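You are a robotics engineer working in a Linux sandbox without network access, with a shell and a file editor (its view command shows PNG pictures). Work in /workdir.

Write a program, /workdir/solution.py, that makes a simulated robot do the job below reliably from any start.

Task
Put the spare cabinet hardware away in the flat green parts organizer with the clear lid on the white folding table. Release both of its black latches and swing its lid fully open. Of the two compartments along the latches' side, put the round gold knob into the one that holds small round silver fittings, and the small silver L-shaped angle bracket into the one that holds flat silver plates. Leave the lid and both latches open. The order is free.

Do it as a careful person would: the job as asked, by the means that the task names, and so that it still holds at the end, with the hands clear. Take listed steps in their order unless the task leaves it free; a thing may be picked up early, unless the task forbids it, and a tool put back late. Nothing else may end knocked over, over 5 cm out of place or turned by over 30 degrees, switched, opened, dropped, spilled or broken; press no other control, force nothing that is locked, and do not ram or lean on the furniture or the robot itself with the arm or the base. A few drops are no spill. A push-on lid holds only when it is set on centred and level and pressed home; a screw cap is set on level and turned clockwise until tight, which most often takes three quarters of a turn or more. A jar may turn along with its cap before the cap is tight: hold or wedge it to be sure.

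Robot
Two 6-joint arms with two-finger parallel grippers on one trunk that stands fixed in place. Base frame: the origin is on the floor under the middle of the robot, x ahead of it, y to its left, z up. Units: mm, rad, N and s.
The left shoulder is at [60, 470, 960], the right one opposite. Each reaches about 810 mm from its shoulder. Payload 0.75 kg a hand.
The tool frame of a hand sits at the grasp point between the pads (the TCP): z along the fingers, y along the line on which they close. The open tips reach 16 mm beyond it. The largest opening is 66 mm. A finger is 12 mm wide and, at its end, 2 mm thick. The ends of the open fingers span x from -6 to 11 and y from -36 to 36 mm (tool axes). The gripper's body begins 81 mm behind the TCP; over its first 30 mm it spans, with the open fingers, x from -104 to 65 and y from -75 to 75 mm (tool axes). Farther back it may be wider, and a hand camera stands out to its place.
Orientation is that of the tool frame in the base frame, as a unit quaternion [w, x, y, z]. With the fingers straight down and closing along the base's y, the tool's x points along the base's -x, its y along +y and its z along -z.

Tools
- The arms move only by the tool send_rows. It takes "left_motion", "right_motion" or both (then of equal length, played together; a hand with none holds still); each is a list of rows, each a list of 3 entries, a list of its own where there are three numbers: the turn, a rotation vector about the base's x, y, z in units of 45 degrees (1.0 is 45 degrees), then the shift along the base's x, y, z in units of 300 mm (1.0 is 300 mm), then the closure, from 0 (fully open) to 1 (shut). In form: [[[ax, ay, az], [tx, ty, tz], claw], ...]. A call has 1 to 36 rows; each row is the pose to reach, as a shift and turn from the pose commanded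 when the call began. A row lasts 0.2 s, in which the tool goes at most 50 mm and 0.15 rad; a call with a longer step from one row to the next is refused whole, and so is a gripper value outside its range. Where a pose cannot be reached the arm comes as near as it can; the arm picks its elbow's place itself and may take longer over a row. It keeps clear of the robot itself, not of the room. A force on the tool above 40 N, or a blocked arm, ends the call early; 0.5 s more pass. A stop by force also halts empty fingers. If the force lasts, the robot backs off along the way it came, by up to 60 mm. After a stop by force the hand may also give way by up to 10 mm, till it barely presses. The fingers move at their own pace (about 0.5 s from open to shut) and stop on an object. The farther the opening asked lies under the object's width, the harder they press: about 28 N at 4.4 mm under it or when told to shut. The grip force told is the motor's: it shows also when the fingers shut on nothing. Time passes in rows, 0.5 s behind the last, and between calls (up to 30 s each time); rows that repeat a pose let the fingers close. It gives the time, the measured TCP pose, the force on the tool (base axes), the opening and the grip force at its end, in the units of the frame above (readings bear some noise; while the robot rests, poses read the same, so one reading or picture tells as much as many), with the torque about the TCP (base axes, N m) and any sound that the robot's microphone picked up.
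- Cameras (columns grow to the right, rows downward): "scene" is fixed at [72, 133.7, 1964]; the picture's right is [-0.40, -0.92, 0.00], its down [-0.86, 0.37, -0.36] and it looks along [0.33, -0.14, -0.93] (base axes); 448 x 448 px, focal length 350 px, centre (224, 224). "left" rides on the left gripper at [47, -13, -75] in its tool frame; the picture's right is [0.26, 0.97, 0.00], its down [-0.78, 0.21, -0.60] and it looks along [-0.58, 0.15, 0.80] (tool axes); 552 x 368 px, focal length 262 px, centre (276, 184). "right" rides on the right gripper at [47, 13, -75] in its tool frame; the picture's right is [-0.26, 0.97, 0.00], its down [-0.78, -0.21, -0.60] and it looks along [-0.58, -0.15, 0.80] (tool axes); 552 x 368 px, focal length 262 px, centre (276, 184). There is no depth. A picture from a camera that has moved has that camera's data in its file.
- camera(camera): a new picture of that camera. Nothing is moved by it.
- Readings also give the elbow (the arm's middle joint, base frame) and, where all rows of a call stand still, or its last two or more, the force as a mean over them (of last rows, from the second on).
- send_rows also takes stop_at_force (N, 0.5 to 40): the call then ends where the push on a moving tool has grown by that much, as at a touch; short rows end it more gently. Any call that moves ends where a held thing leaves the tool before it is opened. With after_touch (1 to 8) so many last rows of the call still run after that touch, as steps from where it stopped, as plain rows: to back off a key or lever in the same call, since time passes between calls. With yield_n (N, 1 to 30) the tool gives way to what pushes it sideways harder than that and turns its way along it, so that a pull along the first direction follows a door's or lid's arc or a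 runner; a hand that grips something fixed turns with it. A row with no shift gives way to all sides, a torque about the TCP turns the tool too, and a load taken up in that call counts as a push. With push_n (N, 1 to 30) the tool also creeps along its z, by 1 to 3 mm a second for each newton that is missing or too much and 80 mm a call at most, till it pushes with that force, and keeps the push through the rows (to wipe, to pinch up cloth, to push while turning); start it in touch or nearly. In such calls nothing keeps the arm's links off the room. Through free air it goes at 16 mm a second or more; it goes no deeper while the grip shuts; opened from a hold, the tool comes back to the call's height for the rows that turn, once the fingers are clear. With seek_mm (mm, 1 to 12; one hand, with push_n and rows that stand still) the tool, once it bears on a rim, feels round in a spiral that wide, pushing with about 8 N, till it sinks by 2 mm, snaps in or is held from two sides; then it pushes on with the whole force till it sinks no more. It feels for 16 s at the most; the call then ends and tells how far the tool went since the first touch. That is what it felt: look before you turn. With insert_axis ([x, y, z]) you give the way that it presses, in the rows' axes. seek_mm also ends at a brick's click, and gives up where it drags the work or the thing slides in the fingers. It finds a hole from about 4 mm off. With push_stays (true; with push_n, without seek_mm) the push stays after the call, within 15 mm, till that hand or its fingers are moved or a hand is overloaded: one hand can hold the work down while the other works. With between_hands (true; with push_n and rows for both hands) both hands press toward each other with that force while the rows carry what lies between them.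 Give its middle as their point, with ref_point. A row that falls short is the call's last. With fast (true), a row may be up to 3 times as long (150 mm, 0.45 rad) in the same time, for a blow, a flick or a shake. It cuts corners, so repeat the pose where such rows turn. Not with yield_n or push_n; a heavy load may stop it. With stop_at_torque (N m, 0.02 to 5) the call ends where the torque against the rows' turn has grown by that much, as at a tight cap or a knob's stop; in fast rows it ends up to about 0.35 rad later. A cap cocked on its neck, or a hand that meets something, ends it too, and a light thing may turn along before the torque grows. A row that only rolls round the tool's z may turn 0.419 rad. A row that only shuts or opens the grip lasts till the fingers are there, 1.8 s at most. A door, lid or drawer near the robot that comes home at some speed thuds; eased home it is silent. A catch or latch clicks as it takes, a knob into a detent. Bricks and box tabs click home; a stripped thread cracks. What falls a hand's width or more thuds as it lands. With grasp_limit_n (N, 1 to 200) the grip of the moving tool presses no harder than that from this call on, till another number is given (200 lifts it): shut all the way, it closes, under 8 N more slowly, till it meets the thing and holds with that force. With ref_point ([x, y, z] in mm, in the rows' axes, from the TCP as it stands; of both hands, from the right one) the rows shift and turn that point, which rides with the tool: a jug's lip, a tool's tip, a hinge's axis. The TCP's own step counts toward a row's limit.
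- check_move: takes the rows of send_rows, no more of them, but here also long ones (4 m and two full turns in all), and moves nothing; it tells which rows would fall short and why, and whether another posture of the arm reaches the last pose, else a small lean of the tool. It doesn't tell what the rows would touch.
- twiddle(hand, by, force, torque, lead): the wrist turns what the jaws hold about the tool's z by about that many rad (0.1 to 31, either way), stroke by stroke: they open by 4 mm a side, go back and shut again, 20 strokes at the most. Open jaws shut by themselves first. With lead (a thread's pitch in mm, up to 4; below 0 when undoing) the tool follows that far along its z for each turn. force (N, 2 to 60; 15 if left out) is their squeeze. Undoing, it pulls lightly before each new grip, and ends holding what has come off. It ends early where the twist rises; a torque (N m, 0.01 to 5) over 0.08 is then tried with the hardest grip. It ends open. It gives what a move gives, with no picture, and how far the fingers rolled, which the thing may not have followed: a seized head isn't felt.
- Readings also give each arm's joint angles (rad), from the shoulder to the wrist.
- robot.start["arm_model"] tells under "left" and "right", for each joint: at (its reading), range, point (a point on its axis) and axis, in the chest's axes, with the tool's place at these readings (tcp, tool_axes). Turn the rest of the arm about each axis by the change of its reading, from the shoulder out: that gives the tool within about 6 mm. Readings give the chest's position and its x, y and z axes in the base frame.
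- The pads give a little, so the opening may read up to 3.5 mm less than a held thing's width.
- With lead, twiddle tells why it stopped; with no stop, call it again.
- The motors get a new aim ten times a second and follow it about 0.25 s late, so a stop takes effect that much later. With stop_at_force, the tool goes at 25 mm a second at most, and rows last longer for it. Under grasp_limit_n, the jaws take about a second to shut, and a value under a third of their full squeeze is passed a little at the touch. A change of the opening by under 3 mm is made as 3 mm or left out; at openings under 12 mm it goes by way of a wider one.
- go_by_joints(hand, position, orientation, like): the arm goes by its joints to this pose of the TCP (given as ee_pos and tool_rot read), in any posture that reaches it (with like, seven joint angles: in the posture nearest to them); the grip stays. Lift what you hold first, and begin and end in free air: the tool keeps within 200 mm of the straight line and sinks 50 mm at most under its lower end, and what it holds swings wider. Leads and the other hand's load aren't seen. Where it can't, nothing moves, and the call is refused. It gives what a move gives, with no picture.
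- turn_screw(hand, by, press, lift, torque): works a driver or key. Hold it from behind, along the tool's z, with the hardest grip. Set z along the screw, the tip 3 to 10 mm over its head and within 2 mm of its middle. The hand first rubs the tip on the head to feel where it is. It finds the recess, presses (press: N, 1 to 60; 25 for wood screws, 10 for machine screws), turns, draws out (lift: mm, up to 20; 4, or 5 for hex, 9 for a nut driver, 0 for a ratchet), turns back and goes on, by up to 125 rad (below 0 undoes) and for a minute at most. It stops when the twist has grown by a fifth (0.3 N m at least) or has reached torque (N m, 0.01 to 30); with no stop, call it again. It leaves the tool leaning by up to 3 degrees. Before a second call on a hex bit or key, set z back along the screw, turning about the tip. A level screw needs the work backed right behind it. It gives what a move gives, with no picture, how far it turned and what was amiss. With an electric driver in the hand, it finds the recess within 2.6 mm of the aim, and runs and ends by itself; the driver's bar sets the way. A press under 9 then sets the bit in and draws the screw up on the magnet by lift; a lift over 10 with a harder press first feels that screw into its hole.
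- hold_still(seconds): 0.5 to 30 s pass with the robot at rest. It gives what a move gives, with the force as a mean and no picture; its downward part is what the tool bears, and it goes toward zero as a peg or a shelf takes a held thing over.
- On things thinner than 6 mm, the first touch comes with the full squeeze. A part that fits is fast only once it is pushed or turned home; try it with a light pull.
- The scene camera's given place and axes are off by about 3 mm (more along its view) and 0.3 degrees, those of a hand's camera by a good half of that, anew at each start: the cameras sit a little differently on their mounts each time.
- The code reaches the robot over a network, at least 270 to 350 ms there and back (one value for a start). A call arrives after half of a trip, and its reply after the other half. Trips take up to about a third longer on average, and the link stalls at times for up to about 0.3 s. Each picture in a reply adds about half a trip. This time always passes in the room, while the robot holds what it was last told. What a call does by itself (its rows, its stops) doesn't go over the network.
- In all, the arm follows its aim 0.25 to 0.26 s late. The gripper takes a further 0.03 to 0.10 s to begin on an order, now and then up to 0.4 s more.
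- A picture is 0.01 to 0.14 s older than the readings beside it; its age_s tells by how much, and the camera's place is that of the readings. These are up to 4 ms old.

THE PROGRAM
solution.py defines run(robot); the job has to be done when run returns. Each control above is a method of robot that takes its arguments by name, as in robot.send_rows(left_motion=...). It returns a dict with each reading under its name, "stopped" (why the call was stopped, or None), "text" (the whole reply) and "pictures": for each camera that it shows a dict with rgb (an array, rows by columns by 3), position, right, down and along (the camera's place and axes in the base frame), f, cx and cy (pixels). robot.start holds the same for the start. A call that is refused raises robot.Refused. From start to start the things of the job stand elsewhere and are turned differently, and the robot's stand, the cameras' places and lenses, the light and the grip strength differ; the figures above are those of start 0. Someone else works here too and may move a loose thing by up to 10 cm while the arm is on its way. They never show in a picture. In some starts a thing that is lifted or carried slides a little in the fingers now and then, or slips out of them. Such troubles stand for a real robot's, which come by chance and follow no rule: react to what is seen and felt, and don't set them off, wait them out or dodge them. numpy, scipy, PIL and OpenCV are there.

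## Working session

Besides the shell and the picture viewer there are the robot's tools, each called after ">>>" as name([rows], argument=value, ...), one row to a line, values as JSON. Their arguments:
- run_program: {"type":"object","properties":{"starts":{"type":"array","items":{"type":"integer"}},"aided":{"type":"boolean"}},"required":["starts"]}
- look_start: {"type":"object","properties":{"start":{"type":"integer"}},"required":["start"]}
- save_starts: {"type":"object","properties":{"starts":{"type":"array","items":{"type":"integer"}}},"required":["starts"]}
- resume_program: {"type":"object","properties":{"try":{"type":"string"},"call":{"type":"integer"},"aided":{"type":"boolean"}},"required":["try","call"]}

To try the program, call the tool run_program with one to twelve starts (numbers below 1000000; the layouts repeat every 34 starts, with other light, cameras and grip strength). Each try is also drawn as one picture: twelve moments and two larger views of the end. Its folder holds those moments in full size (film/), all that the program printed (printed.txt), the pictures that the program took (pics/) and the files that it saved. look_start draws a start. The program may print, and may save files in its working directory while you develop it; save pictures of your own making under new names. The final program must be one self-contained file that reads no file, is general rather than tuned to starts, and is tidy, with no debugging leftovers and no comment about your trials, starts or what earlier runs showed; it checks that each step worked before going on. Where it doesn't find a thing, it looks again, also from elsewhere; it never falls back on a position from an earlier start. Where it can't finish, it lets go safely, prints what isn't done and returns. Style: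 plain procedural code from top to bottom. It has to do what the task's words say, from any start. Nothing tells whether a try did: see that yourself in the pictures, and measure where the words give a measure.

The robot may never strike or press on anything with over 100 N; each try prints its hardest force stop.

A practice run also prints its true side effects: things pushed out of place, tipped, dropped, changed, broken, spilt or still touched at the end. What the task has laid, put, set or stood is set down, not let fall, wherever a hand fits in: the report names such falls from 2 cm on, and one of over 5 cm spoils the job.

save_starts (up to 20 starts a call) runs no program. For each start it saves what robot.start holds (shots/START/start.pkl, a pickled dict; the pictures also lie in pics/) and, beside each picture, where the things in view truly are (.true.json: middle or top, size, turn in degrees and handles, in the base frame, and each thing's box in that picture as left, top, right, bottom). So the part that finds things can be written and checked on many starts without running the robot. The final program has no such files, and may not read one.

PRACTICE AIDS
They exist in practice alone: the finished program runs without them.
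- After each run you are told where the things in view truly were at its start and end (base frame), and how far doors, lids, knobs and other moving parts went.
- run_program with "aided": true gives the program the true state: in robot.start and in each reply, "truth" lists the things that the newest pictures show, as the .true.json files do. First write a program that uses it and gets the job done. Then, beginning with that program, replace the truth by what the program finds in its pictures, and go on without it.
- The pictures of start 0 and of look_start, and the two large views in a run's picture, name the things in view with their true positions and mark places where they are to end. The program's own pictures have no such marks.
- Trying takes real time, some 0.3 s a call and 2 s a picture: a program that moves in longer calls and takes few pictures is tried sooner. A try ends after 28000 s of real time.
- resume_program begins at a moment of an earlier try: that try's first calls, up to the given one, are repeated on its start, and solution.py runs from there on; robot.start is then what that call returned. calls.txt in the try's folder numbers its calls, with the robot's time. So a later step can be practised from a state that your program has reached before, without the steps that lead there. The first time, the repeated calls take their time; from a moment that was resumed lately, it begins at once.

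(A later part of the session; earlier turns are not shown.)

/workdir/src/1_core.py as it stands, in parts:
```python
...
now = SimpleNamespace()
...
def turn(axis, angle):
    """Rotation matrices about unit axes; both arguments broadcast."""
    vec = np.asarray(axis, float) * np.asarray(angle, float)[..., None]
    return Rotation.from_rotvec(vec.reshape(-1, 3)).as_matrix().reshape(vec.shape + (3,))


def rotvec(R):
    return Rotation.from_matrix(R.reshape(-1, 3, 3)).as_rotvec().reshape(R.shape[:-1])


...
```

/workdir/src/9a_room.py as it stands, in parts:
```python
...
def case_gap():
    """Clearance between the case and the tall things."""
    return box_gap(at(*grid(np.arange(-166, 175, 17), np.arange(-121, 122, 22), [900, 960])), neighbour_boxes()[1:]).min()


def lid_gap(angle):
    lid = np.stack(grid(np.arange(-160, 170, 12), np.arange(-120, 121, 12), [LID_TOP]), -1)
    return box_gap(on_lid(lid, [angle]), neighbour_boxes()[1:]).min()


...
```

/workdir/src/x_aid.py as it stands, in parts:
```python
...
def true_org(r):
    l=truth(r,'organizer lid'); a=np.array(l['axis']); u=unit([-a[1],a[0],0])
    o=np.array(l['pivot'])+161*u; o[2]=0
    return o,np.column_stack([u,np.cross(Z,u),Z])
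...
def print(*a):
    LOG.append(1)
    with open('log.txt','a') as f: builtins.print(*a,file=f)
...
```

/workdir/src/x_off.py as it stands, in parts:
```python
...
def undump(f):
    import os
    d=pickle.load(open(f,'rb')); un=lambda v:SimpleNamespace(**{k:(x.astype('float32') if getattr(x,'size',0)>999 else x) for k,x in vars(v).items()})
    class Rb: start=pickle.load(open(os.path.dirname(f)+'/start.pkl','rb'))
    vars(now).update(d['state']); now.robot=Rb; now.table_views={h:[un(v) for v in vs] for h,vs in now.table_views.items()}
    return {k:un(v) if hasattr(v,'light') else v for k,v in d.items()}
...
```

```bash
cd /workdir; cat src/2_see.py; cat src/x_off.py; cat dev/all.py; ls runs | tail -20
```

```text
# ---------------------------------------------------------------- pictures

def mount(hand):
    """Place and axes of a hand's camera in its tool frame."""
    picture = now.robot.start["pictures"][hand]
    p = np.array(now.robot.start[hand + "_ee_pos"])
    R = Rotation.from_quat(np.roll(now.robot.start[hand + "_tool_rot"], -1)).as_matrix()
    return R.T @ (picture["position"] - p), R.T @ camera_axes(picture)


def camera_axes(picture):
    return Rotation.from_matrix(np.column_stack([picture[k] for k in ("right", "down", "along")])).as_matrix()


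def view_of(camera, picture):
    """A picture with its camera, the pixels that no arm covers, and its tints against the white table."""
    arms = {hand: body(hand, joints(hand), width(hand)) for hand in HANDS}
    if camera == "scene":
        eye, axes = np.array(picture["position"]), camera_axes(picture)
    else:
        (p, R), (place, axes) = pose(camera), mount(camera)
        eye, axes = p + R @ place, R @ axes
        arms[camera] = arms[camera][0][:FINGERS], arms[camera][1][:FINGERS] - 8
    logs = np.log(picture["rgb"].astype(np.float32) + 20)
    view = SimpleNamespace(eye=eye, axes=axes, f=picture["f"], size=np.array(logs.shape[1::-1]),
                           centre=np.array([picture["cx"], picture["cy"]]) - 0.5)
    pixels = np.stack(np.meshgrid(*(np.arange(1.5, n, 4) for n in view.size)), -1)
    centres, radii = (np.concatenate(part) for part in zip(*arms.values()))
    along = rays(view, pixels) @ (centres - eye).T
    clear = ~np.any((norm(centres - eye) ** 2 - along ** 2 < (radii + 10) ** 2) & (along > 0), -1)
    view.clear = cv2.resize(clear.astype(np.float32), view.size.tolist())
    on_table = clear & np.all(np.abs(on_level(view, pixels, TABLE)[..., :2] - [480, 0]) < [200, 500], -1)
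    colours = sample(logs, pixels[on_table if on_table.sum() > 200 else clear])
    level, unclipped = np.percentile(colours.mean(-1), 85), colours[colours.max(-1) < np.log(270)]
    white = np.median(unclipped[unclipped.mean(-1) >= min(level - 0.17, np.percentile(unclipped.mean(-1), 95))], 0)
    logs -= white - white.mean() + level
    logs[picture["rgb"].min(-1) > 249] = 0
    view.light, view.warm = logs.mean(-1), logs[..., 0] - logs[..., 2]
    view.green = logs[..., 1] - (logs[..., 0] + logs[..., 2]) / 2
    return view


def look(camera):
    return view_of(camera, now.robot.camera(camera=camera)["pictures"][camera])


def project(view, points):
    local = (points - view.eye) @ view.axes
    return view.centre + view.f * local[..., :2] / np.maximum(local[..., 2:], 1)


def rays(view, pixels):
    flat = (np.asarray(pixels, float) - view.centre) / view.f
    return unit(np.concatenate([flat, np.ones_like(flat[..., :1])], -1) @ view.axes.T)


def on_level(view, pixels, z):
    ray = rays(view, pixels)
    return view.eye + ray * (z - view.eye[2]) / np.minimum(ray[..., 2:], -1e-3)


def sample(image, pixels):
    flat = np.clip(pixels.reshape(-1, 2), -5, 5000).astype(np.float32)
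    padded = np.resize(flat, (len(flat) // 1000 + 1, 1000, 2))
    values = cv2.remap(image, padded, None, cv2.INTER_LINEAR, borderMode=cv2.BORDER_REPLICATE)
    return values.reshape((-1,) + image.shape[2:])[:len(flat)].reshape(pixels.shape[:-1] + image.shape[2:])


def in_sight(view, points):
    """Whether points are in the picture and not behind an arm."""
    pixels = project(view, points)
    return np.all((pixels > 2) & (pixels < view.size - 3), -1) & (sample(view.clear, pixels) > 0.5)


def ray_depths(view, pixels, boxes):
    """How far the pixels' rays go to each of the boxes; inf where they miss."""
    ray, depths = rays(view, pixels), []
    for centre, axes, half, _ in boxes:
        ends = (np.array([-half, half])[:, None] - (view.eye - centre) @ axes) / (ray @ axes + 1e-12)
        near, far = ends.min(0).max(-1), ends.max(0).min(-1)
        depths.append(np.where((near < far) & (far > 0), near, np.inf))
    return np.stack(depths, -1)


# ---------------------------------------------------------------- finding things by colour and shape

# For light, green and warm: the tint rises from nothing to full, stays, and falls off again.
TINTS = {
    "case": [(-1.1, -0.8, -0.3, -0.15), (0.008, 0.025, 0.09, 0.14), (-0.14, -0.08, 0.06, 0.12)],
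    "cup": [(-9, -8, -0.5, -0.3), (0.05, 0.1, 0.3, 0.4), (-0.25, -0.15, 0.15, 0.25)],
    "brown": [(-1.6, -1.2, -0.2, 0), (-0.16, -0.12, -0.035, -0.015), (0.1, 0.2, 0.5, 0.6)],
    "black": [(-9, -8, -0.8, -0.55), (-0.15, -0.08, 0.05, 0.1), (-0.3, -0.2, 0.1, 0.2)],
    "gold": [(-9, -8, 8, 9), (0.05, 0.1, 0.3, 0.4), (0.15, 0.4, 8, 9)],
    "steel": [(-1.2, -0.8, 8, 9), (-0.06, -0.03, 0.015, 0.03), (-0.3, -0.2, -0.06, -0.025)],
    "white": [(-0.45, -0.3, 8, 9), (-0.04, -0.025, 0.02, 0.03), (-0.07, -0.04, 0.08, 0.14)]}


def tint(view, name):
    """How much each pixel looks like the named colour, from 0 to 1."""
    channels = view.light, cv2.GaussianBlur(view.green, (0, 0), 0.9), cv2.GaussianBlur(view.warm, (0, 0), 0.9)
    return np.prod([np.interp(c, steps, [0, 1, 1, 0]) for c, steps in zip(channels, TINTS[name])], 0).astype(np.float32)


def block(low, high):
    return np.stack(grid(*zip(low, high)), -1).astype(float)


def drum(axis, middle, radius, half):
    """Corner points of a cylinder along a coordinate axis (0, 1 or 2)."""
    angle, end = grid(np.arange(12) * np.pi / 6, [-half, half])
    return np.roll(np.stack([end, radius * np.cos(angle), radius * np.sin(angle)], -1), axis, -1) + middle


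def placed(points, spot):
    """Points of a thing that stands at spot (x, y, z, yaw)."""
    return points @ turn(Z, spot[3]).T + spot[:3]


def match(view, layers, shape, spot):
    """Area in square mm that speaks for the shape at the spot, less the area that speaks against it."""
    parts = [project(view, placed(points, spot)) for _, _, points in shape]
    low = np.maximum(np.floor(np.concatenate(parts).min(0)), 0).astype(int)
    high = np.minimum(np.ceil(np.concatenate(parts).max(0)) + 1, view.size).astype(int)
    if np.any(high <= low):
        return 0.0
    labels = np.zeros((high - low)[::-1], np.uint8)
    for k, pixels in enumerate(parts):
        cv2.fillConvexPoly(labels, cv2.convexHull(np.int32(8 * (pixels - low))), k + 1, shift=3)
    total = np.take_along_axis(layers[:, low[1]:high[1], low[0]:high[0]], labels[None], 0).sum()
    return total * (norm(placed(shape[-1][2], spot).mean(0) - view.eye) / view.f) ** 2


def locate(views, shape, allowed, turns=12, peaks=5, level=TABLE):
    """Best spot for a shape, and its match.

    A shape lists convex parts (tint, weight, corners), painted in this order. The first one
    is a halo in which the thing's main tint counts against it.
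    """
    name, extent = shape[0][0], np.ptp(shape[0][2][:, :2], axis=0).min()
    spots, fields = [], []
    for view in views:
        tints = {part[0]: tint(view, part[0]) for part in shape}
        layers = [weight * (tints[part] - (0.35 if weight > 0 else 0)) for part, weight, _ in shape]
        fields.append(np.stack([0 * view.clear] + layers) * view.clear)
        x, y = np.meshgrid(np.arange(200, 720, 4.0), np.arange(-720, 720, 4.0))
        points = np.stack([x, y, 0 * x + level + shape[-1][2][:, 2].mean()], -1)
        seen = sample(tints[name], project(view, points)) * in_sight(view, points) * allowed(points)
        heat = cv2.GaussianBlur(seen, (0, 0), extent / 24) - 0.7 * cv2.GaussianBlur(seen, (0, 0), extent / 8)
        for _ in range(peaks):
            here = points.reshape(-1, 3)[heat.argmax()]
            spots += [[here[0], here[1], level, 2 * np.pi * k / turns] for k in range(turns)]
            heat[norm(points - here) < extent / 2] = -1

    def value(spot):
        if not allowed(spot[:3]):
            return -1e6
        return sum(match(view, layers, shape, spot) for view, layers in zip(views, fields))

    found = [(value(spot), spot) for spot in np.array(spots)]
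    for keep, scale in ((48, 1), (16, 0.5), (8, 0.25), (4, 0.1), (2, 0.04)):
        found = sorted(found, key=lambda pair: -pair[0])[:keep]
        steps = scale * np.diag([extent / 7, extent / 7, 0, 0.3])[[0, 1, 3]]
        for step in np.tile(np.vstack([steps, -steps]), (3, 1)):
            found = [max(pair, (value(pair[1] + step), pair[1] + step), key=lambda pair: pair[0]) for pair in found]
    return max(found, key=lambda pair: pair[0])[::-1]


ORGANIZER = [("case", -0.7, block([-185, -145, 0], [185, 145, 95])), ("case", 1, block([-158, -118, 0], [158, 118, 95]))]
DRIVER = [("brown", -0.3, block([-75, -50, 185], [75, 50, 197])), ("black", 0.5, block([-50, -37, 0], [60, 37, 40])),
          ("brown", 0.5, block([-42, -30, 45], [52, 30, 56])), ("brown", 0, block([-25, -17, 56], [30, 17, 165])),
          ("black", 1, drum(0, [-56, 0, 191], 29, 8)), ("brown", -1, drum(0, [50, 0, 191], 28, 14)),
          ("brown", 1, drum(0, [-6, 0, 191], 31, 41))]
CUP = [("cup", -0.5, block([-70, -70, 0], [70, 70, 110])),
       ("cup", 1, np.concatenate([block([-42, -42, 0], [42, 42, 0]), block([-52, -52, 110], [52, 52, 110])]))]
KNOB = [("gold", -1, drum(2, [0, 0, 14], 32, 14)), ("gold", -0.2, drum(2, [0, 0, 14], 20, 14)),
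        ("gold", 1, drum(2, [0, 0, 3], 10, 3)), ("gold", 1, drum(2, [0, 0, 21], 15, 5))]
BRACKET = [("steel", -0.7, block([-32, -27, 0], [32, 27, 40])), ("steel", 1, block([-20, -15, 0], [20, 15, 2])),
           ("black", 4, drum(2, [10, -7, 2], 2.2, 0)), ("black", 4, drum(2, [10, 7, 2], 2.2, 0)),
           ("steel", 1, block([-20, -15, 0], [-18, 15, 40]))]


# ---------------------------------------------------------------- fitting the organizer to edges

BLACK, TAB, CASE, RIDGE = range(4)


def box_edges(shape, spacing, inset=0.0):
    """Points along the edges of a box, and the edges' directions."""
    centre, axes, half, _ = shape
    points, ways = [], []
    for k in range(2 if inset else 3):
        reach = half[k] - max(inset, min(1.5, half[k]))
        along, a, b = grid(np.linspace(-reach, reach, int(2 * reach / spacing) + 1), [-1, 1], [-1, 1])
        local = np.roll(np.stack([along, a * half[(k + 1) % 3], b * half[(k + 2) % 3]], -1), k, -1)
        points.append(centre + local @ axes.T)
        ways.append(np.tile(axes[:, k], (len(along), 1)))
    return np.concatenate(points), np.concatenate(ways)


def outline(view, parts, ridges=()):
    """Visible points on the outlines of (kind, box) parts and on ridge lines, with outward image normals."""
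    found = [box_edges(shape, 7, 28) if kind == CASE else box_edges(shape, 3) for kind, shape in parts]
    found += [(np.linspace(a, b, 36), np.tile(unit(b - a), (36, 1))) for a, b in ridges]
    kinds = np.array([kind for kind, _ in parts] + [RIDGE] * len(ridges))
    kind = np.repeat(kinds, [len(points) for points, _ in found])
    points, ways = (np.concatenate(part) for part in zip(*found))
    pixels = project(view, points)
    normal = unit(project(view, points + ways) - pixels + 1e-9)[:, ::-1] * [1, -1]
    boxes = [shape for _, shape in parts]
    seen = []
    for sign in (-1, 1):
        depths = ray_depths(view, pixels + 0.5 * sign * normal, boxes)
        seen.append(np.where(np.isfinite(depths.min(-1)), kinds[depths.argmin(-1)], -1))
    inner, outer = seen[0] == kind, seen[1] == kind
    keep = ((inner != outer) | (kind == RIDGE)) & in_sight(view, points)
    keep &= ray_depths(view, pixels, boxes).min(-1) > norm(points - view.eye) - 3
    normal[outer] *= -1
    return SimpleNamespace(points=points[keep], normal=normal[keep], kind=kind[keep])


def contrast(view, marks, pixels, blur):
    """How well the picture shows each mark's edge at pixels (..., mark, 2); about 1 for a clear one."""
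    channels = {BLACK: -view.light / 0.35, TAB: view.green / 0.035, CASE: view.green / 0.025,
                RIDGE: (view.light + 3 * view.green) / 0.12}
    value = np.zeros(pixels.shape[:-1], np.float32)
    for kind in np.unique(marks.kind):
        image, mine = cv2.GaussianBlur(channels[kind], (0, 0), blur), marks.kind == kind
        here, step = pixels[..., mine, :], (0.6 + 1.3 * blur) * marks.normal[mine]
        if kind == RIDGE:
            step = step + 2 * view.f / norm(marks.points[mine] - view.eye)[:, None] * marks.normal[mine]
            value[..., mine] = sample(image, here) - np.maximum(sample(image, here - step), sample(image, here + step))
        else:
            value[..., mine] = sample(image, here - step) - sample(image, here + step)
    return value


def support(view, marks, points, blur=1.0):
    """Mean edge support for the marks when they lie at points (..., mark, 3)."""
    pixels = project(view, points)
    inside = np.all((pixels > 0) & (pixels < view.size - 1), -1)
    return (np.clip(contrast(view, marks, pixels, blur), -0.3, 1) * inside).sum(-1) / max(len(marks.kind), 10)


def moved(points, pivot, motion):
    """Points turned about the pivot by motion[:3] and shifted by motion[3:]; motions may be stacked."""
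    R = Rotation.from_rotvec(motion[..., :3]).as_matrix()
    return (points - pivot) @ inverse(R) + (pivot + motion[..., None, 3:])


def displaced(view, pivot, motion):
    """The view from which the model looks as it would after the motion."""
    R = Rotation.from_rotvec(motion[:3]).as_matrix()
    other = SimpleNamespace(**vars(view))
    other.eye, other.axes = pivot + R.T @ (view.eye - pivot - motion[3:]), R.T @ view.axes
    return other


def refine(view, model, pivot, motions, shares):
    """Pull the model onto the nearest edges. Returns the motions' shares and their edge support."""
    for span in (6.0, 3.5, 2.0, 2.0):
        marks = outline(displaced(view, pivot, shares @ motions), *model)
        if len(marks.kind) < 12:
            return shares, 0.0
        steps = np.arange(-span, span + 0.1, 0.25)
        start = project(view, moved(marks.points, pivot, shares @ motions))
        profile = contrast(view, marks, start + steps[:, None, None] * marks.normal, 0.9)
        best = (profile * np.exp(-0.5 * (steps[:, None] / (1.5 * span)) ** 2)).argmax(0)
        trust = np.clip(profile.max(0), 0, 1) ** 2 * (np.abs(steps[best]) < span - 0.1)
        goal = start + steps[best, None] * marks.normal
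        for _ in range(5):
            trial = shares @ motions + np.vstack([np.zeros(6), 1e-3 * motions])
            miss = ((project(view, moved(marks.points, pivot, trial)) - goal) * marks.normal).sum(-1)
            slope = (miss[1:] - miss[0]) / 1e-3
            weight = 0.3 * trust / (1 + (miss[0] / (0.3 * span)) ** 2) ** 2
            shares = shares - np.linalg.solve((slope * weight) @ slope.T + np.eye(len(shares)),
                                              (slope * weight) @ miss[0] + shares)
    return shares, support(view, marks, moved(marks.points, pivot, shares @ motions))


def align(view, model, pivot, motions):
    """Shares of some likely motions about the pivot that lay the model on the picture's edges."""
    marks, count = outline(view, *model), len(motions)
    if len(marks.kind) < 12:
        return np.zeros(count), 0.0
    every = len(marks.kind) // 150 + 1
    marks = SimpleNamespace(**{name: value[::every] for name, value in vars(marks).items()})
    random = np.random.default_rng(0)
    tries = random.normal(size=(6000, count)) * random.uniform(0.4, 1.5, (6000, 1))
    tries = tries @ motions @ np.linalg.pinv(motions)
    for blur, jitter in ((4.0, 0.25), (2.5, 0.12), (1.5, 0)):
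        value = support(view, marks, moved(marks.points, pivot, tries @ motions), blur) - 0.002 * norm(tries) ** 2
        tries = tries[np.argsort(-value)[:60]]
        if jitter:
            tries = np.concatenate([tries, np.repeat(tries, 40, 0) + jitter * random.normal(size=(2400, count))])
    return max((refine(view, model, pivot, motions, tries[k]) for k in (0, 3, 12)), key=lambda fit: fit[1])
import json
print=builtins.print
def layout(i):
    class Rb: start=pickle.load(open(f'/workdir/shots/{i}/start.pkl','rb'))
    begin(Rb)
    r={'truth':json.load(open(f'/workdir/shots/{i}/pics/000_scene.true.json'))['things']}
    now.origin,now.axes=true_org(r); now.latch={-1:0.,1:0.}; now.lid=0
    d=truth(r,'impact driver')
    now.driver=None
    if d: now.driver=np.array(d['centre'][:2]+[TABLE,np.radians(d['yaw'])])
    else: now.driver=np.array({4:[430,-200],6:[380,-150],12:[380,-50],18:[430,-100]}.get(i%34,[0,0])+[TABLE,.1745])
    r0={'truth':json.load(open(f'/workdir/shots/{i%34}/pics/000_scene.true.json'))['things']}
    if not d and truth(r0,'impact driver'): d=truth(r0,'impact driver'); now.driver=np.array(d['centre'][:2]+[TABLE,np.radians(d['yaw'])])
    now.cup=np.array(truth(r0,'green parts cup')['centre'][:2]+[TABLE,0.]); now.edge=now.cup[0]-76
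    return r

def load(run,name):
    """Set the state of a saved picture; returns (camera, picture, reply)."""
    r=pickle.load(open(f'/workdir/runs/{run}/{name}.pkl','rb')); now.reading=r['state']; c=list(r['pictures'])[0]
    return c,r['pictures'][c],r
def draw(view,marks,pts=None,s=2,extra=None):
    im=rgb_of(view); im=cv2.resize(im,None,fx=s,fy=s,interpolation=cv2.INTER_CUBIC)
    px=project(view,marks.points if pts is None else pts)
    for p,k in zip(px,marks.kind): cv2.circle(im,tuple(np.round(((p+.5)*s-.5)*8).astype(int).tolist()),7,[(255,0,0),(255,0,255),(0,0,255),(255,255,0),(255,0,0)][k],-1,shift=3)
    if extra: cv2.putText(im,extra,(5,20),0,0.6,(255,255,0),2)
    return im
def sheet(ims,cols,out='/workdir/dev/m.png',scale=1):
    h=max(i.shape[0] for i in ims); w=max(i.shape[1] for i in ims); W=np.zeros((h*((len(ims)+cols-1)//cols),w*cols,3),'uint8')
    for k,i in enumerate(ims): W[k//cols*h:k//cols*h+i.shape[0],k%cols*w:k%cols*w+i.shape[1]]=i
    Image.fromarray(cv2.resize(W,None,fx=scale,fy=scale,interpolation=cv2.INTER_AREA)).save(out)

def rgb_of(view):
    g=view.light+view.green*2/3; m=view.light-view.green/3
    return np.clip(np.exp(np.stack([m+view.warm/2,g,m-view.warm/2],-1))*230-20,0,255).astype('uint8')
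def wrap(a): return (a+180)%360-180
def true_things(r):
    k,b=loose_things()
    for t,n in((k,'brass cabinet knob'),(b,'angle bracket')):
        x=truth(r,n); t.spot=np.array(x['centre'][:2]+[TABLE,np.radians(x['yaw'])])
    k.side,b.side=1,-1
    return [k,b]
def load_pic(run,name,width_=66):
    """State from a run's own picture (hand camera): joints by IK of the pose as read."""
    hand=name.split('_')[1]; j=json.load(open(f'/workdir/runs/{run}/pics/{name}.json'))
    j=j.get('camera',j) if isinstance(j.get('camera'),dict) else j
    pic={k:np.array(j[k]) if isinstance(j[k],list) else j[k] for k in j}; pic['rgb']=np.array(Image.open(f'/workdir/runs/{run}/pics/{name}.png').convert('RGB'))
    return hand,pic

def undump(f):
    import os
    d=pickle.load(open(f,'rb')); un=lambda v:SimpleNamespace(**{k:(x.astype('float32') if getattr(x,'size',0)>999 else x) for k,x in vars(v).items()})
    class Rb: start=pickle.load(open(os.path.dirname(f)+'/start.pkl','rb'))
    vars(now).update(d['state']); now.robot=Rb; now.table_views={h:[un(v) for v in vs] for h,vs in now.table_views.items()}
    return {k:un(v) if hasattr(v,'light') else v for k,v in d.items()}
def dump(*a,**k): pass
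def dump_spot(*a): pass
import glob,time
exec(''.join(open(f).read() for f in sorted(glob.glob('/workdir/src/[0-9]*.py'))+['/workdir/src/x_aid.py','/workdir/src/x_off.py']))
028_start7
029_start0
029_start1
029_start11
029_start19
029_start22
029_start26
029_start3
029_start7
030_start1
030_start11
030_start26
030_start3
030_start7
031_start18
031_start2
031_start37
031_start4
031_start5
031_start60
```

```bash
cd /workdir; ls runs/031_start37 runs/031_start37/pics | head -120; tail -n 75 runs/031_start37/log.txt | cut -c1-190
```

```text
runs/031_start37:
calls.txt
film
film.png
latch079.pkl
latch086.pkl
latch098.pkl
latch105.pkl
log.txt
pics
place013.pkl
place027.pkl
printed.txt
solution.py
spot008.pkl
spot017.pkl
spot019.pkl
spot020.pkl
spot025.pkl
spot030.pkl
spot031.pkl
spot036.pkl
spot109.pkl
spot137.pkl
spot139.pkl
spot141.pkl
spot142.pkl
spot148.pkl
start.pkl

runs/031_start37/pics:
000_left.json
000_left.png
000_right.json
000_right.png
000_scene.json
000_scene.png
004_scene.json
004_scene.png
005_scene.json
005_scene.png
006_scene.json
006_scene.png
008_right.json
008_right.png
011_right.json
011_right.png
013_right.json
013_right.png
018_left.json
018_left.png
021_left.json
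021_left.png
023_left.json
023_left.png
028_left.json
028_left.png
049_left.json
049_left.png
050_left.json
050_left.png
053_scene.json
053_scene.png
056_left.json
056_left.png
060_left.json
060_left.png
077_left.json
077_left.png
078_left.json
078_left.png
091_scene.json
091_scene.png
092_scene.json
092_scene.png
102_scene.json
102_scene.png
103_scene.json
103_scene.png
113_scene.json
113_scene.png
114_scene.json
114_scene.png
125_scene.json
125_scene.png
126_scene.json
126_scene.png
136_scene.json
136_scene.png
137_scene.json
137_scene.png
147_scene.json
147_scene.png
148_scene.json
148_scene.png
150_right.json
150_right.png
160_right.json
160_right.png
164_right.json
164_right.png
165_right.json
165_right.png
167_right.json
167_right.png
174_right.json
174_right.png
178_right.json
178_right.png
179_right.json
179_right.png
182_right.json
182_right.png
191_right.json
191_right.png
197_right.json
197_right.png
198_right.json
198_right.png
200_right.json
raised left t 344.8 tip [ 134.5    0.1 1056.8] F [-21.5, 23.3, -11.8] w 59.8   
      TRUE left latch 60 right latch 60 lid 19 moved [-11.9  35.6] 49.0
    above 0.95 [-0.4 -0.8 -0.1 -0.5]
    lid angle 17.50 0.98 17.50 0.98
    swing right 32.86 ('last', 104.5) ('u', np.int64(120)) ('v', np.int64(85))
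swung 103.9 right t 368.6 tip [-228.5   85.8 1227.5] F [-2.6, -7.8, 5.7] w 0.0   
      TRUE left latch 60 right latch 60 lid 105 moved [-29.1  31.2] 54.1
    above 0.92 [-1.1 -1.4  1.9  0.1]
    lid angle 64.37 0.45 64.37 0.45
    lid angle 102.87 0.75 102.87 0.75
    above 0.91 [ 0.  -0.   0.   0.3]
    silver 0.73 0.07
    spot knob [452.    9.7 880.    0.6] 204.86
    spot bracket [377.2  33.  880.    0.9] 601.12
    carry bracket right 23.34 -8 [ 453.3 -169.1  884.     1.9]
    spot bracket [359.6  37.8 880.    3.9] 1216.77
    carry bracket right 23.83 8 [ 453.3 -169.1  884.     5. ]
    spot bracket [360.3  37.  880.    3.9] 771.92
    spot bracket [361.3  38.4 880.    3.9] 656.91
at thing right t 412.5 tip [303.6   9.7 883.5] F [16.5, 24.8, -1.1] w 27.9   
gripped right t 414.2 tip [303.2   9.5 890.5] F [5.7, 7.1, -1.9] w 1.2   
    sight right [0.98] [-1.3 -0.  -0.2 -1.8 -0.7  0.3  0.8 -0.5  0.  -1.   0.7  0.9]
put right t 428.2 tip [ 96.2 -47.9 905. ] F [19.3, 13.0, 0.9] w 1.2   
      TRUE left latch 60 right latch 60 lid 105 moved [-29.1  31.2] 54.1
    spot bracket [ 449.6 -164.5  884.     5. ] 667.21
    carry knob right 25.04 16 [ 336.8 -175.3  884.     2.5]
    spot knob [448.   15.5 880.   -0.9] 550.87
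    spot knob [447.   15.1 880.   -0.5] 514.64
at thing right t 447.2 tip [262.6 -66.8 884.5] F [19.9, 23.8, 2.8] w 56.1   
gripped right t 448.8 tip [259.7 -65.6 882.7] F [-2.0, -2.2, 0.0] w 28.2   
    sight right [0.8] [ 0.2 -0.2 -0.1  0.7  0.1 -0.1 -0.1  0.1  0.2  0.2 -0.2 -0. ]
put right t 464.3 tip [ 76.2  62.8 899.9] F [0.0, -0.4, -9.3] w 28.2   
      TRUE left latch 60 right latch 60 lid 105 moved [-29.1  31.2] 54.1
    spot knob [ 338.3 -178.3  884.    -0.1] 309.96
    above 0.91 [ 0.4 -0.3 -0.4  0.2]
    angles -1 [1.0, 1.0, 1.0, 0.96, 0.91, 0.83, 0.75, 0.72, 0.76, 0.69, 0.6, 0.45, 0.51]
    check latch -1 55.00
    angles 1 [0.77, 0.79, 0.78, 0.74, 0.72, 0.69, 0.7, 0.68, 0.68, 0.53, 0.31, 0.1, 0.15]
    check latch 1 55.00
    above 0.91 [ 0.  -0.  -0.   0.3]
    home [ -8.1 -43.3   0. ] -53.66
    best pose 33.58 [-11.1  23.4   0. ] 6.00
    slide left [  4.1 -20.6   0. ] -47.66
drag right t 488.2 tip [  0.6 -33.4 923.8] F [-8.8, -3.9, -0.2] w 3.7   
dragged right t 492.4 tip [-13.5 -40.2 922.8] F [-15.1, -4.8, -0.6] w 7.4   
    above 1.00 [-0.4 -1.7  6.8  0.3]
      TRUE left latch 60 right latch 60 lid 102 moved [-29.8  18.2] 45.0
    slide left [ 17.6 -11.2   0. ] -38.18
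drag right t 517.4 tip [ -0.2 -32.2 923. ] F [-4.5, 0.3, 3.1] w 3.7   
dragged right t 521.4 tip [ -2.9 -33.9 923. ] F [-11.5, -1.6, 1.1] w 9.3   
    above 0.47 [-4.6 -0.2  4.7 -0. ]
      TRUE left latch 60 right latch 60 lid 98 moved [-32.   14.5] 41.5
    slide left [ 20.6 -36.2   0. ] -23.93
travel stopped right t 539.7 tip [-144.5 -100.1 1275.4] F [-8.6, -2.7, -12.5] w 30.1 stopped in row 13 (right hand): the force on the tool passed its limit at 44 N (the readings are from aft
travel stopped right t 542.5 tip [-122.4  -74.5 1275.7] F [-9.1, -2.7, -14.4] w 30.1 stopped in row 4 (right hand): the force on the tool passed its limit at 52 N (the readings are from afte
travel stopped right t 545.4 tip [-107.8  -59.8 1277.7] F [-2.6, -2.5, -8.0] w 29.8 stopped in row 3 (right hand): the force on the tool passed its limit at 48 N (the readings are from after
TROUBLE the right arm is stopped on its way
    above 0.89 [ 0.3 -0.2  1.8  0. ]
    home [ 15.9 -61.1   0. ] -33.03
    best pose 27.66 [-11.1  23.4   0. ] 6.00
    slide left [ 19.4 -35.5   0. ] -27.03
travel stopped right t 563.0 tip [-114.5   28.  1271.3] F [2.3, 3.5, 1.9] w 30.1 stopped in row 22 (right hand): the force on the tool passed its limit at 62 N (the readings are from after t
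travel stopped right t 566.6 tip [ -73.3   54.2 1256. ] F [3.4, 4.4, 1.2] w 29.8 stopped in row 6 (right hand): the force on the tool passed its limit at 69 N (the readings are from after th
drag right t 575.5 tip [ 34.6  -0.5 976.6] F [-1.9, -2.2, 1.0] w 0.0   
dragged right t 579.4 tip [ 49.8 -46.6 976.3] F [-15.7, -11.2, -6.7] w 0.0   
    above 0.10 [ 0.2 -0.6 -0.2  0. ]
    above 0.07 [ 0.7 -0.9 -1.4 -0. ]
    above 0.30 [-2.4 -2.7 -1.5  0. ]
TROUBLE the organizer isn't found
    above 0.08 [ 0.5 -0.6 -0.2 -0. ]
    above 0.10 [-0.5 -0.8  0.5  0. ]
    above 0.31 [-3.2 -3.9 -1.8  0.1]
TROUBLE the organizer isn't found
      TRUE left latch 60 right latch 60 lid -0 moved [-103.6  -64.4] 55.3
cpu 92 t 612
```

View /workdir/runs/031_start37/film.png

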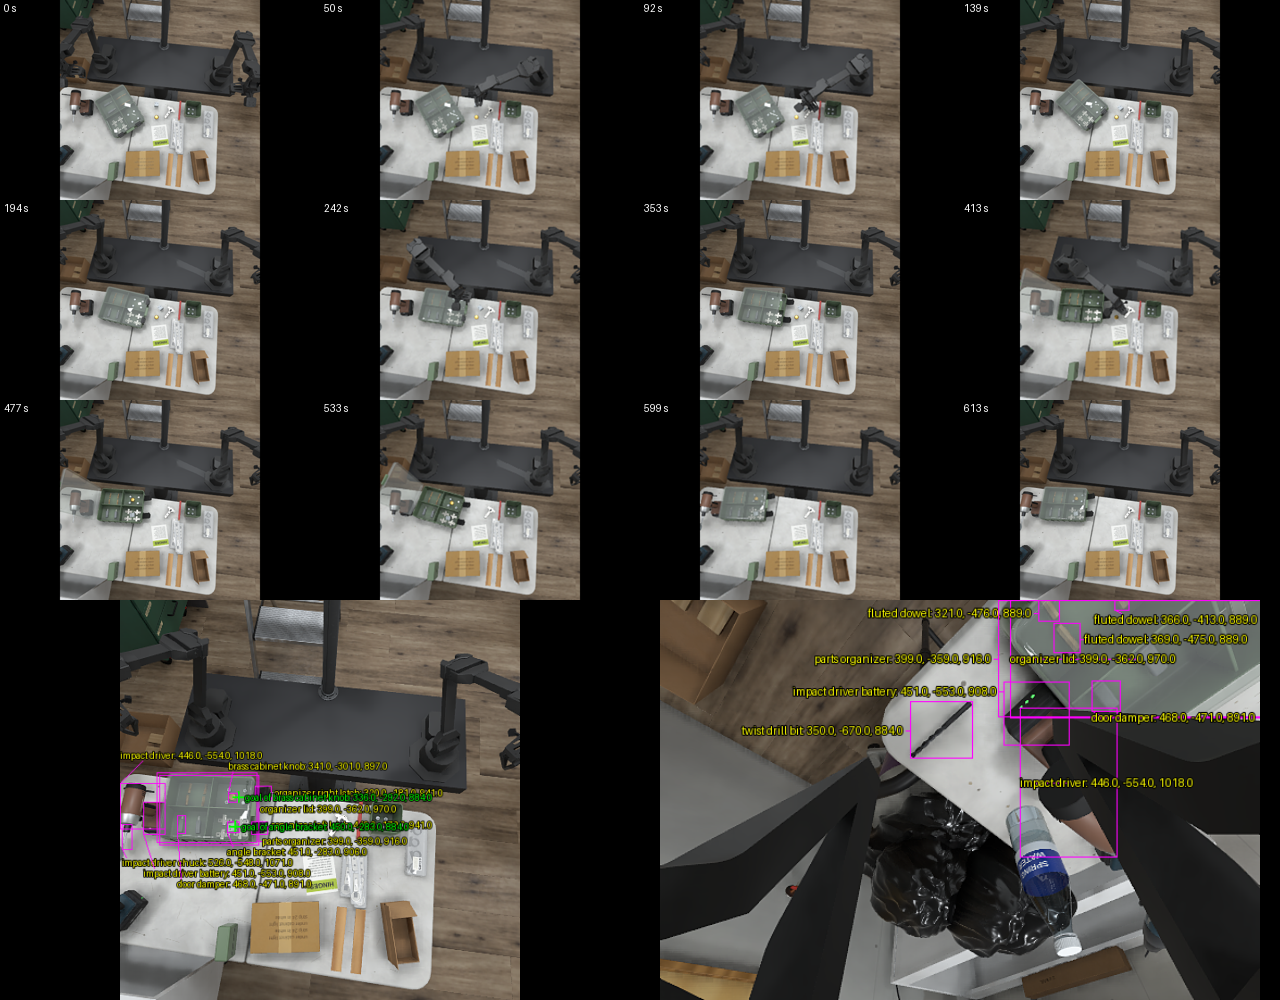

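```bash
cd /workdir; head -n 128 runs/031_start37/log.txt | grep -v -E "sight|above|angles|^(set|pressed|lean|open) " | cut -c1-150 | head -90; cat runs/031_start37/printed.txt | tail -5; ls runs/031_start37/pics | grep scene.png | tail -22 | tr '\n' ' '; cat dev/pm.py
```

```text
    organizer 43077.35 [0.73, 0.25]
    silver 0.34 0.04
    spot knob [451.6  11.1 880.    0.7] 211.55
    spot bracket [356.   -0.5 880.    0.1] 287.31
    best pose 118.31 [-9.  40.6  0. ] 50.00
    delivery knob 33.26
    delivery bracket inf
    better place bracket 25.87 [376.  60. 880.]
    carry bracket left 1.42 -8 [376.   60.  880.    0.7]
    spot bracket [350.6   1.6 880.    3.2] 1045.36
    carry bracket left 1.89 -8 [376.   60.  880.    3.9]
    spot bracket [350.4   0.6 880.    3.2] 836.11
    spot bracket [351.2   0.3 880.    3.1] 720.92
at thing left t 62.3 tip [103.  243.7 885.9] F [-0.7, 2.0, -9.0] w 27.9   
gripped left t 63.9 tip [102.9 242.4 889.2] F [5.6, -5.6, 0.1] w 1.2   
put left t 74.7 tip [164.3 286.2 890.6] F [-2.3, 2.5, -8.9] w 1.2   
      TRUE left latch 0 right latch 0 lid -0 moved [0. 0.] 0.0
    spot bracket [371.9  58.7 880.    3.9] 899.56
    delivery bracket inf
    better place bracket 42.15 [376.  30. 880.]
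    carry bracket left 0.91 -8 [376.   30.  880.    3.9]
    spot bracket [373.1  59.  880.    3.9] 880.74
    spot bracket [373.8  58.2 880.    3.9] 789.58
at thing left t 100.3 tip [163.3 285.7 892.1] F [-1.1, 2.5, -8.5] w 28.2   
gripped left t 101.9 tip [163.3 285.1 894.3] F [-1.9, 3.0, -1.8] w 1.2   
put left t 110.1 tip [147.5 264.9 893.3] F [6.5, -9.2, 17.6] w 1.6   
      TRUE left latch 0 right latch 0 lid -0 moved [0. 0.] 0.0
    spot bracket [371.1  30.1 880.    3.9] 901.71
    delivery bracket 40.94
    slide left [-8.9 40.8  0. ] 50.11
drag right t 126.7 tip [125.6  90.9 975.2] F [6.6, 4.8, 14.1] w 0.0   
dragged right t 131.3 tip [ 71.1 155.8 975.9] F [15.7, 12.5, 17.3] w 0.0   
      TRUE left latch 0 right latch 0 lid -0 moved [-31.5  38.7] 15.1
    slide left [23.6 -1.9  0. ] 34.36
drag right t 145.4 tip [-125.2  -90.6  973.9] F [-1.5, -0.3, 11.8] w 0.0   
dragged right t 149.8 tip [ -60.2 -138.7  973.7] F [-24.1, -12.0, 16.5] w 0.0   
      TRUE left latch 0 right latch 0 lid -0 moved [23.2 22. ] 23.9
    slide left [-21.2  29.9   0. ] 25.08
drag right t 164.7 tip [100.1  89.5 972.3] F [14.5, 13.0, 14.4] w 0.0   
dragged right t 169.3 tip [ 32.1 152.4 973.2] F [15.6, 13.3, 16.8] w 0.0   
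      TRUE left latch 0 right latch 0 lid -0 moved [-36.1  43.4] 39.2
    slide left [ 18.5 -16.    0. ] 9.75
drag right t 183.4 tip [-50.  -89.7 972.3] F [14.8, 4.6, 15.5] w 0.0   
dragged right t 188.2 tip [ -17.5 -115.4  972.8] F [-15.9, -14.8, 19.0] w 0.0   
      TRUE left latch 0 right latch 0 lid -0 moved [-6.4 44.1] 44.4
    slide left [-4.6  0.7  0. ] 5.40
drag right t 202.4 tip [123.6  89.1 971.8] F [10.5, 13.0, 15.0] w 0.0   
dragged right t 205.3 tip [110.6 101.2 972.1] F [14.5, 18.1, 16.3] w 0.0   
      TRUE left latch 0 right latch 0 lid -0 moved [-17.9  42.8] 47.3
    slide left [ 4.7 -7.2  0. ] 3.20
drag right t 219.5 tip [-50.  -91.1 971.7] F [17.2, 5.7, 15.0] w 0.0   
dragged right t 222.1 tip [ -40.8 -101.6  973. ] F [-19.7, -10.6, 9.9] w 0.0   
      TRUE left latch 0 right latch 0 lid -0 moved [-8.1 40.2] 49.0
    slide left [0.1 0.1 0. ] 1.33
    spread 1 right 2.61 7.00
      TRUE left latch 0 right latch 27 lid -0 moved [-9.9 39.1] 49.6
    latch 1 25.00
    spread 1 right 1.74 8.60
flat right t 258.7 tip [192.7  64.1 954.8] F [-12.1, -21.6, -4.5] w 0.0   
      TRUE left latch 0 right latch 60 lid -0 moved [-8.8 39.5] 49.0
    latch 1 60.00
    spread -1 right 16.26 25.90
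      TRUE left latch 27 right latch 60 lid -0 moved [-9.  38.3] 48.4
    latch -1 30.00
    spread -1 right 11.68 25.90
flat right t 300.2 tip [192.5 -66.3 953.6] F [17.5, 18.9, 4.6] w 0.0   
      TRUE left latch 60 right latch 60 lid -0 moved [-8.8 39.5] 49.0
    latch -1 60.00
    spot knob [451.6  11.1 880.    0.7] 231.75
    spot bracket [377.2  33.  880.    0.9] 576.64
    best pose 70.61 [-9.8 38.9  0. ] 48.40
    delivery knob 35.35
    delivery bracket 42.65
    slide left [0. 0. 0.] 0.00
    lift left 21.00 ('tilt', np.int64(52)) ('roll', np.int64(-1)) ('last', np.float64(20.0))
to tab left t 327.6 tip [184.1  -5.7 984. ] F [7.5, -5.8, -4.3] w 66.0   
to tab left t 330.8 tip [166.5  -5.5 957.9] F [22.4, -20.4, 1.9] w 66.0   
to tab left t 333.9 tip [169.5   4.1 960.2] F [24.6, -19.9, 0.9] w 66.0   
to tab left t 337.2 tip [159.2   3.4 962.7] F [-1.1, 1.5, -7.1] w 66.0   
to tab left t 340.3 tip [158.5  -0.4 952.2] F [8.6, -6.6, 12.8] w 65.4   
      TRUE left latch 60 right latch 60 lid -0 moved [-9.6 37.5] 48.4
pinch left t 342.6 tip [158.4   0.4 950.9] F [15.8, -11.9, 16.4] w 59.5   
raised left t 344.8 tip [ 134.5    0.1 1056.8] F [-21.5, 23.3, -11.8] w 59.8   
      TRUE left latch 60 right latch 60 lid 19 moved [-11.9  35.6] 49.0
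    lid angle 17.50 0.98 17.50 0.98
    swing right 32.86 ('last', 104.5) ('u', np.int64(120)) ('v', np.int64(85))
TROUBLE the right arm is stopped on its way
TROUBLE the organizer isn't found
TROUBLE the organizer isn't found
cpu 92 t 612
114_scene.png 125_scene.png 126_scene.png 136_scene.png 137_scene.png 147_scene.png 148_scene.png 216_scene.png 245_scene.png 250_scene.png 253_scene.png 257_scene.png 315_scene.png 316_scene.png 327_scene.png 328_scene.png 339_scene.png 340_scene.png 351_scene.png 366_scene.png 371_scene.png 376_scene.png import sys,glob,numpy as np,cv2
from PIL import Image
# pm.py cols scale run:idx,idx ...
ims=[]
for a in sys.argv[3:]:
    run,idx=a.split(':'); fs=sorted(glob.glob(f'/workdir/runs/{run}/pics/*.png'))
    for i in idx.split(','):
        f=fs[int(i)] if i[0] in '+-' else [x for x in fs if x.split('/')[-1].startswith('%03d'%int(i))][0]
        im=np.array(Image.open(f).convert('RGB')); cv2.putText(im,run[9:]+' '+f.split('/')[-1][:-4],(5,im.shape[0]-8),0,.6,(255,255,0),2); ims.append(im)
cols=int(sys.argv[1]); s=float(sys.argv[2]); h=max(i.shape[0] for i in ims); w=max(i.shape[1] for i in ims); W=np.zeros((h*((len(ims)+cols-1)//cols),w*cols,3),'uint8')
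for k,i in enumerate(ims): W[k//cols*h:k//cols*h+i.shape[0],k%cols*w:k%cols*w+i.shape[1]]=i
Image.fromarray(cv2.resize(W,None,fx=s,fy=s,interpolation=cv2.INTER_AREA)).save('/workdir/dev/m.png')
```

```bash
cd /workdir; python dev/pm.py 3 1 031_start37:316,328,340
```

```text
(no output)
```

View /workdir/dev/m.png

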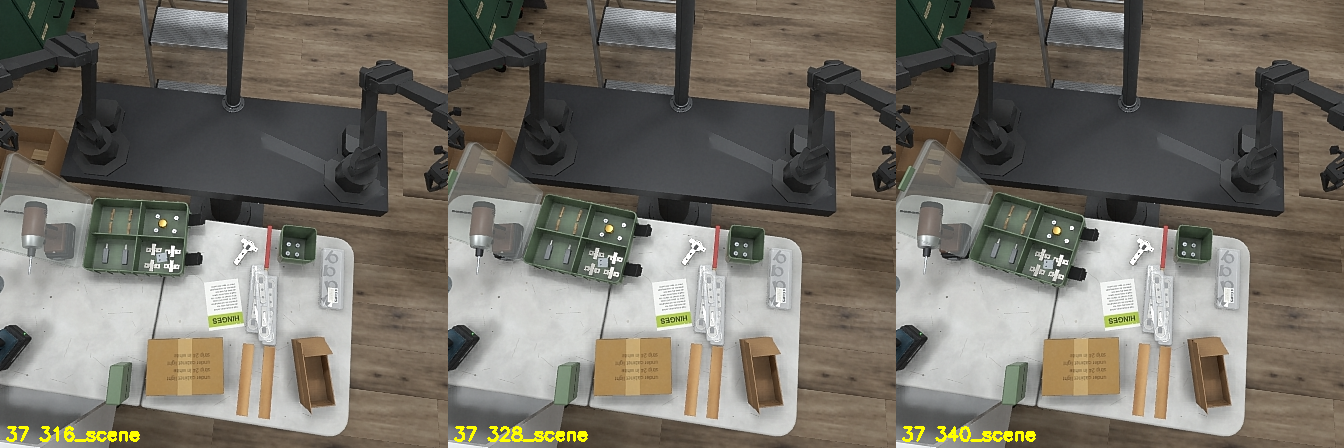

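```bash
cd /workdir; export OMP_NUM_THREADS=1; cat > dev/p12.py <<'EOF'
exec(open('/workdir/dev/all.py').read())
d=undump('/workdir/runs/031_start37/place027.pkl')
print(now.driver, now.cup, now.edge)
r=now.robot.start
for x in r['truth']:
    if 'driver' in x['name'] or x['name']=='parts organizer': print(x)
o,A=true_org(r); print(o,np.degrees(rotvec(A)[2]), now.home[0], np.degrees(rotvec(now.home[1])[2]))
for (u,v,y) in [(-29.1,31.2,54.1),(-29.8,18.2,45),(-32,14.5,41.5),(-11.1,23.4,6),(0,0,0),(-9,40.6,50)]:
    now.origin,now.axes=o+A@[u,v,0],turn(Z,np.radians(y))@A
    print(u,v,y,now.origin,'case',round(case_gap(),1),[round(lid_gap(a),1) for a in (105,102,98,95)])
EOF
python dev/p12.py; sed -n 300,345p runs/031_start37/calls.txt | cut -c1-200
```

```text
[ 438.6 -509.1  880.     0.1] [368.8 252.  880.    3.1] 306.0
{'name': 'impact driver', 'centre': [430.0, -500.0, 1018.0], 'size': [124.0, 62.0, 164.0], 'yaw': 10.0, 'tilt': 180, 'foot_top_z': [936.0, 1100.0], 'handles': [[428.0, -500.0, 998.0]]}
{'name': 'impact driver chuck', 'centre': [509.0, -486.0, 1071.0], 'moves': 'turns', 'axis': [0.98, 0.17, 0.0], 'pivot': [494.0, -489.0, 1071.0], 'now': 0.0, 'shut_open': [0.0, 360.0]}
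{'name': 'impact driver battery', 'centre': [435.0, -499.0, 908.0], 'size': [114.0, 75.0, 56.0], 'yaw': 10.0, 'tilt': 180, 'foot_top_z': [880.0, 936.0]}
{'name': 'impact driver battery release catch', 'centre': [494.0, -489.0, 908.0], 'handles': [[497.0, -488.0, 914.0]], 'moves': 'turns', 'axis': [0.17, -0.98, 0.0], 'pivot': [494.0, -489.0, 894.0], 'now': -0.0, 'shut_open': [0.0, 14.0]}
[ 437.6 -246.     0. ] 39.28940686250036 [ 444.8 -252.5    0. ] 39.93456619239443
-29.1 31.2 54.1 [ 395.3 -240.3    0. ] case 60.0 [np.float64(15.2), np.float64(22.8), np.float64(32.6), np.float64(39.5)]
-29.8 18.2 45 [ 403.  -250.8    0. ] case 33.8 [np.float64(-9.9), np.float64(-3.6), np.float64(5.3), np.float64(12.2)]
-32 14.5 41.5 [ 403.7 -255.1    0. ] case 21.7 [np.float64(-17.7), np.float64(-11.4), np.float64(-2.6), np.float64(4.1)]
-11.1 23.4 6 [ 414.2 -235.     0. ] case 38.5 [np.float64(31.7), np.float64(31.9), np.float64(32.3), np.float64(32.7)]
0 0 0 [ 437.6 -246.     0. ] case 31.5 [np.float64(26.3), np.float64(26.7), np.float64(27.2), np.float64(27.7)]
-9 40.6 50 [ 404.9 -220.3    0. ] case 72.7 [np.float64(27.8), np.float64(35.3), np.float64(45.5), np.float64(52.3)]
300 522.8 s send_rows
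301 524.0 s send_rows
302 525.1 s go_by_joints
303 533.4 s send_rows
304 533.7 s camera
305 534.4 s camera
306 539.7 s send_rows
307 540.7 s go_by_joints
308 542.5 s send_rows
309 543.6 s go_by_joints
310 545.4 s send_rows
311 546.8 s send_rows
312 547.8 s go_by_joints
313 549.7 s send_rows
314 550.8 s go_by_joints
315 555.0 s send_rows
316 555.3 s camera
317 563.0 s send_rows
318 564.0 s go_by_joints
319 566.6 s send_rows
320 567.7 s go_by_joints
321 571.2 s send_rows
322 572.5 s send_rows
323 575.5 s send_rows
324 579.4 s send_rows
325 580.8 s send_rows
326 582.0 s send_rows
327 583.0 s go_by_joints
328 599.0 s send_rows
329 600.0 s send_rows
330 600.3 s camera
331 602.6 s send_rows
332 603.7 s go_by_joints
333 605.1 s send_rows
334 606.1 s go_by_joints
335 606.4 s camera
336 608.7 s send_rows
337 609.8 s go_by_joints
338 611.4 s send_rows
339 612.4 s go_by_joints
340 612.7 s camera
```

```bash
cd /workdir; for r in runs/031_start60 runs/031_start2 runs/031_start4 runs/031_start5 runs/031_start18; do echo $r; sed -n '/home \[/,$p' $r/log.txt | cut -c1-150; done; grep -h -E "best pose" runs/031_start{2,4,5,18,60}/log.txt | tr '\n' ';'
```

```text
runs/031_start60
    home [35.1 55.7  0. ] 55.11
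    best pose 32.96 [-28.3  -6.5   0. ] -14.00
    slide left [24.2 28.8  0. ] 41.11
drag right t 564.3 tip [ 36.8  -0.8 922.1] F [-2.6, -5.6, 3.0] w 3.8   
dragged right t 568.9 tip [ 47.6  30.8 922.4] F [-9.8, -6.0, 1.2] w 4.2   
    above 0.99 [-0.8  0.1 -1.1 -0.5]
      TRUE left latch 60 right latch 60 lid 105 moved [-46.5  -6.6] -33.0
    slide left [16.1 12.8  0. ] 18.70
drag right t 588.7 tip [ -2.2 -36.8 925.7] F [4.7, 9.4, 1.0] w 3.8   
dragged right t 593.1 tip [ 25.6 -20.9 926.6] F [8.8, 19.3, -0.4] w 3.8   
    above 1.00 [ 0.3  0.  -0.6 -0.6]
      TRUE left latch 60 right latch 60 lid 105 moved [-25.8  -3.8] -15.5
    slide left [-1.4 -2.   0. ] 1.36
      TRUE left latch 60 right latch 60 lid 105 moved [-25.8  -3.8] -15.5
cpu 124 t 603
runs/031_start2
    home [-41.3 -23.9   0. ] -16.60
    best pose 23.60 [31.  0.  0.] 6.00
    slide left [-11.6 -32.8   0. ] -10.60
drag right t 488.3 tip [ -2.8  35.  921.6] F [2.8, 4.1, 7.5] w 3.9   
dragged right t 493.5 tip [ -6.9   2.8 922.3] F [-13.9, -8.4, 1.6] w 3.9   
    above 1.00 [-0.1 -0.3  0.7 -0.2]
      TRUE left latch 60 right latch 60 lid 104 moved [29.1  2.1] 8.1
    slide left [ 2.2 -0.6  0. ] -1.65
      TRUE left latch 60 right latch 60 lid 104 moved [29.1  2.1] 8.1
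cpu 102 t 506
runs/031_start4
    home [19.8 42.4  0. ] 15.33
    best pose 14.96 [-21.8 -22.    0. ] -14.00
    slide left [ 4.6 15.4  0. ] 1.33
drag left t 379.9 tip [ -3.8 -38.2 923.1] F [-3.3, 5.2, 2.0] w 3.9   
dragged left t 381.6 tip [  2.2 -24.  922.8] F [-17.5, 17.1, -0.1] w 3.9   
    above 0.95 [-0.2 -0.1 -0.  -0.4]
      TRUE left latch 53 right latch 60 lid 103 moved [-18.9 -21. ] -14.1
    slide left [-1.8  0.9  0. ] 0.01
      TRUE left latch 53 right latch 60 lid 103 moved [-18.9 -21. ] -14.1
cpu 93 t 391
runs/031_start5
    home [-63.7 -36.2   0. ] -8.55
    best pose 17.45 [24.3 17.7  0. ] 8.00
    slide left [-37.1 -22.3   0. ] -0.55
drag right t 479.4 tip [ -2.3  37.4 920.4] F [-12.9, -15.5, -0.1] w 3.9   
dragged right t 483.1 tip [-38.4  14.1 920.5] F [13.4, 21.2, 11.6] w 3.9   
    above 1.00 [ 0.   0.1  0.4 -0.1]
      TRUE left latch 60 right latch 60 lid 105 moved [26.8 16.5] 8.7
    slide left [-1.   0.4  0. ] -0.86
      TRUE left latch 60 right latch 60 lid 105 moved [26.8 16.5] 8.7
cpu 126 t 493
runs/031_start18
    home [-18.6  -8.9   0. ] 7.01
      TRUE left latch 60 right latch 60 lid 105 moved [19.1  6.8] -7.1
cpu 21 t 267
    best pose 125.64 [-21.6 -22.3   0. ] 42.00;    best pose 82.75 [29.4 35.5  0. ] 14.00;    best pose 23.60 [31.  0.  0.] 6.00;    best pose 81.34 [-30.9 -41.8   0. ] -14.00;    best pose 30.65 [-30.1 -34.1   0. ] -15.66;    best pose 14.96 [-21.8 -22.    0. ] -14.00;    best pose 109.54 [44.1 31.8  0. ] 0.00;    best pose 54.89 [63.4 22.5  0. ] 2.94;    best pose 17.45 [24.3 17.7  0. ] 8.00;    best pose 15.96 [ 0. -0.  0.] -0.02;    best pose 7.64 [22.3  2.8  0. ] -6.16;    best pose 143.39 [-73.    7.5   0. ] -56.00;    best pose 104.87 [-67.9 -10.    0. ] -52.05;    best pose 32.96 [-28.3  -6.5   0. ] -14.00;
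```

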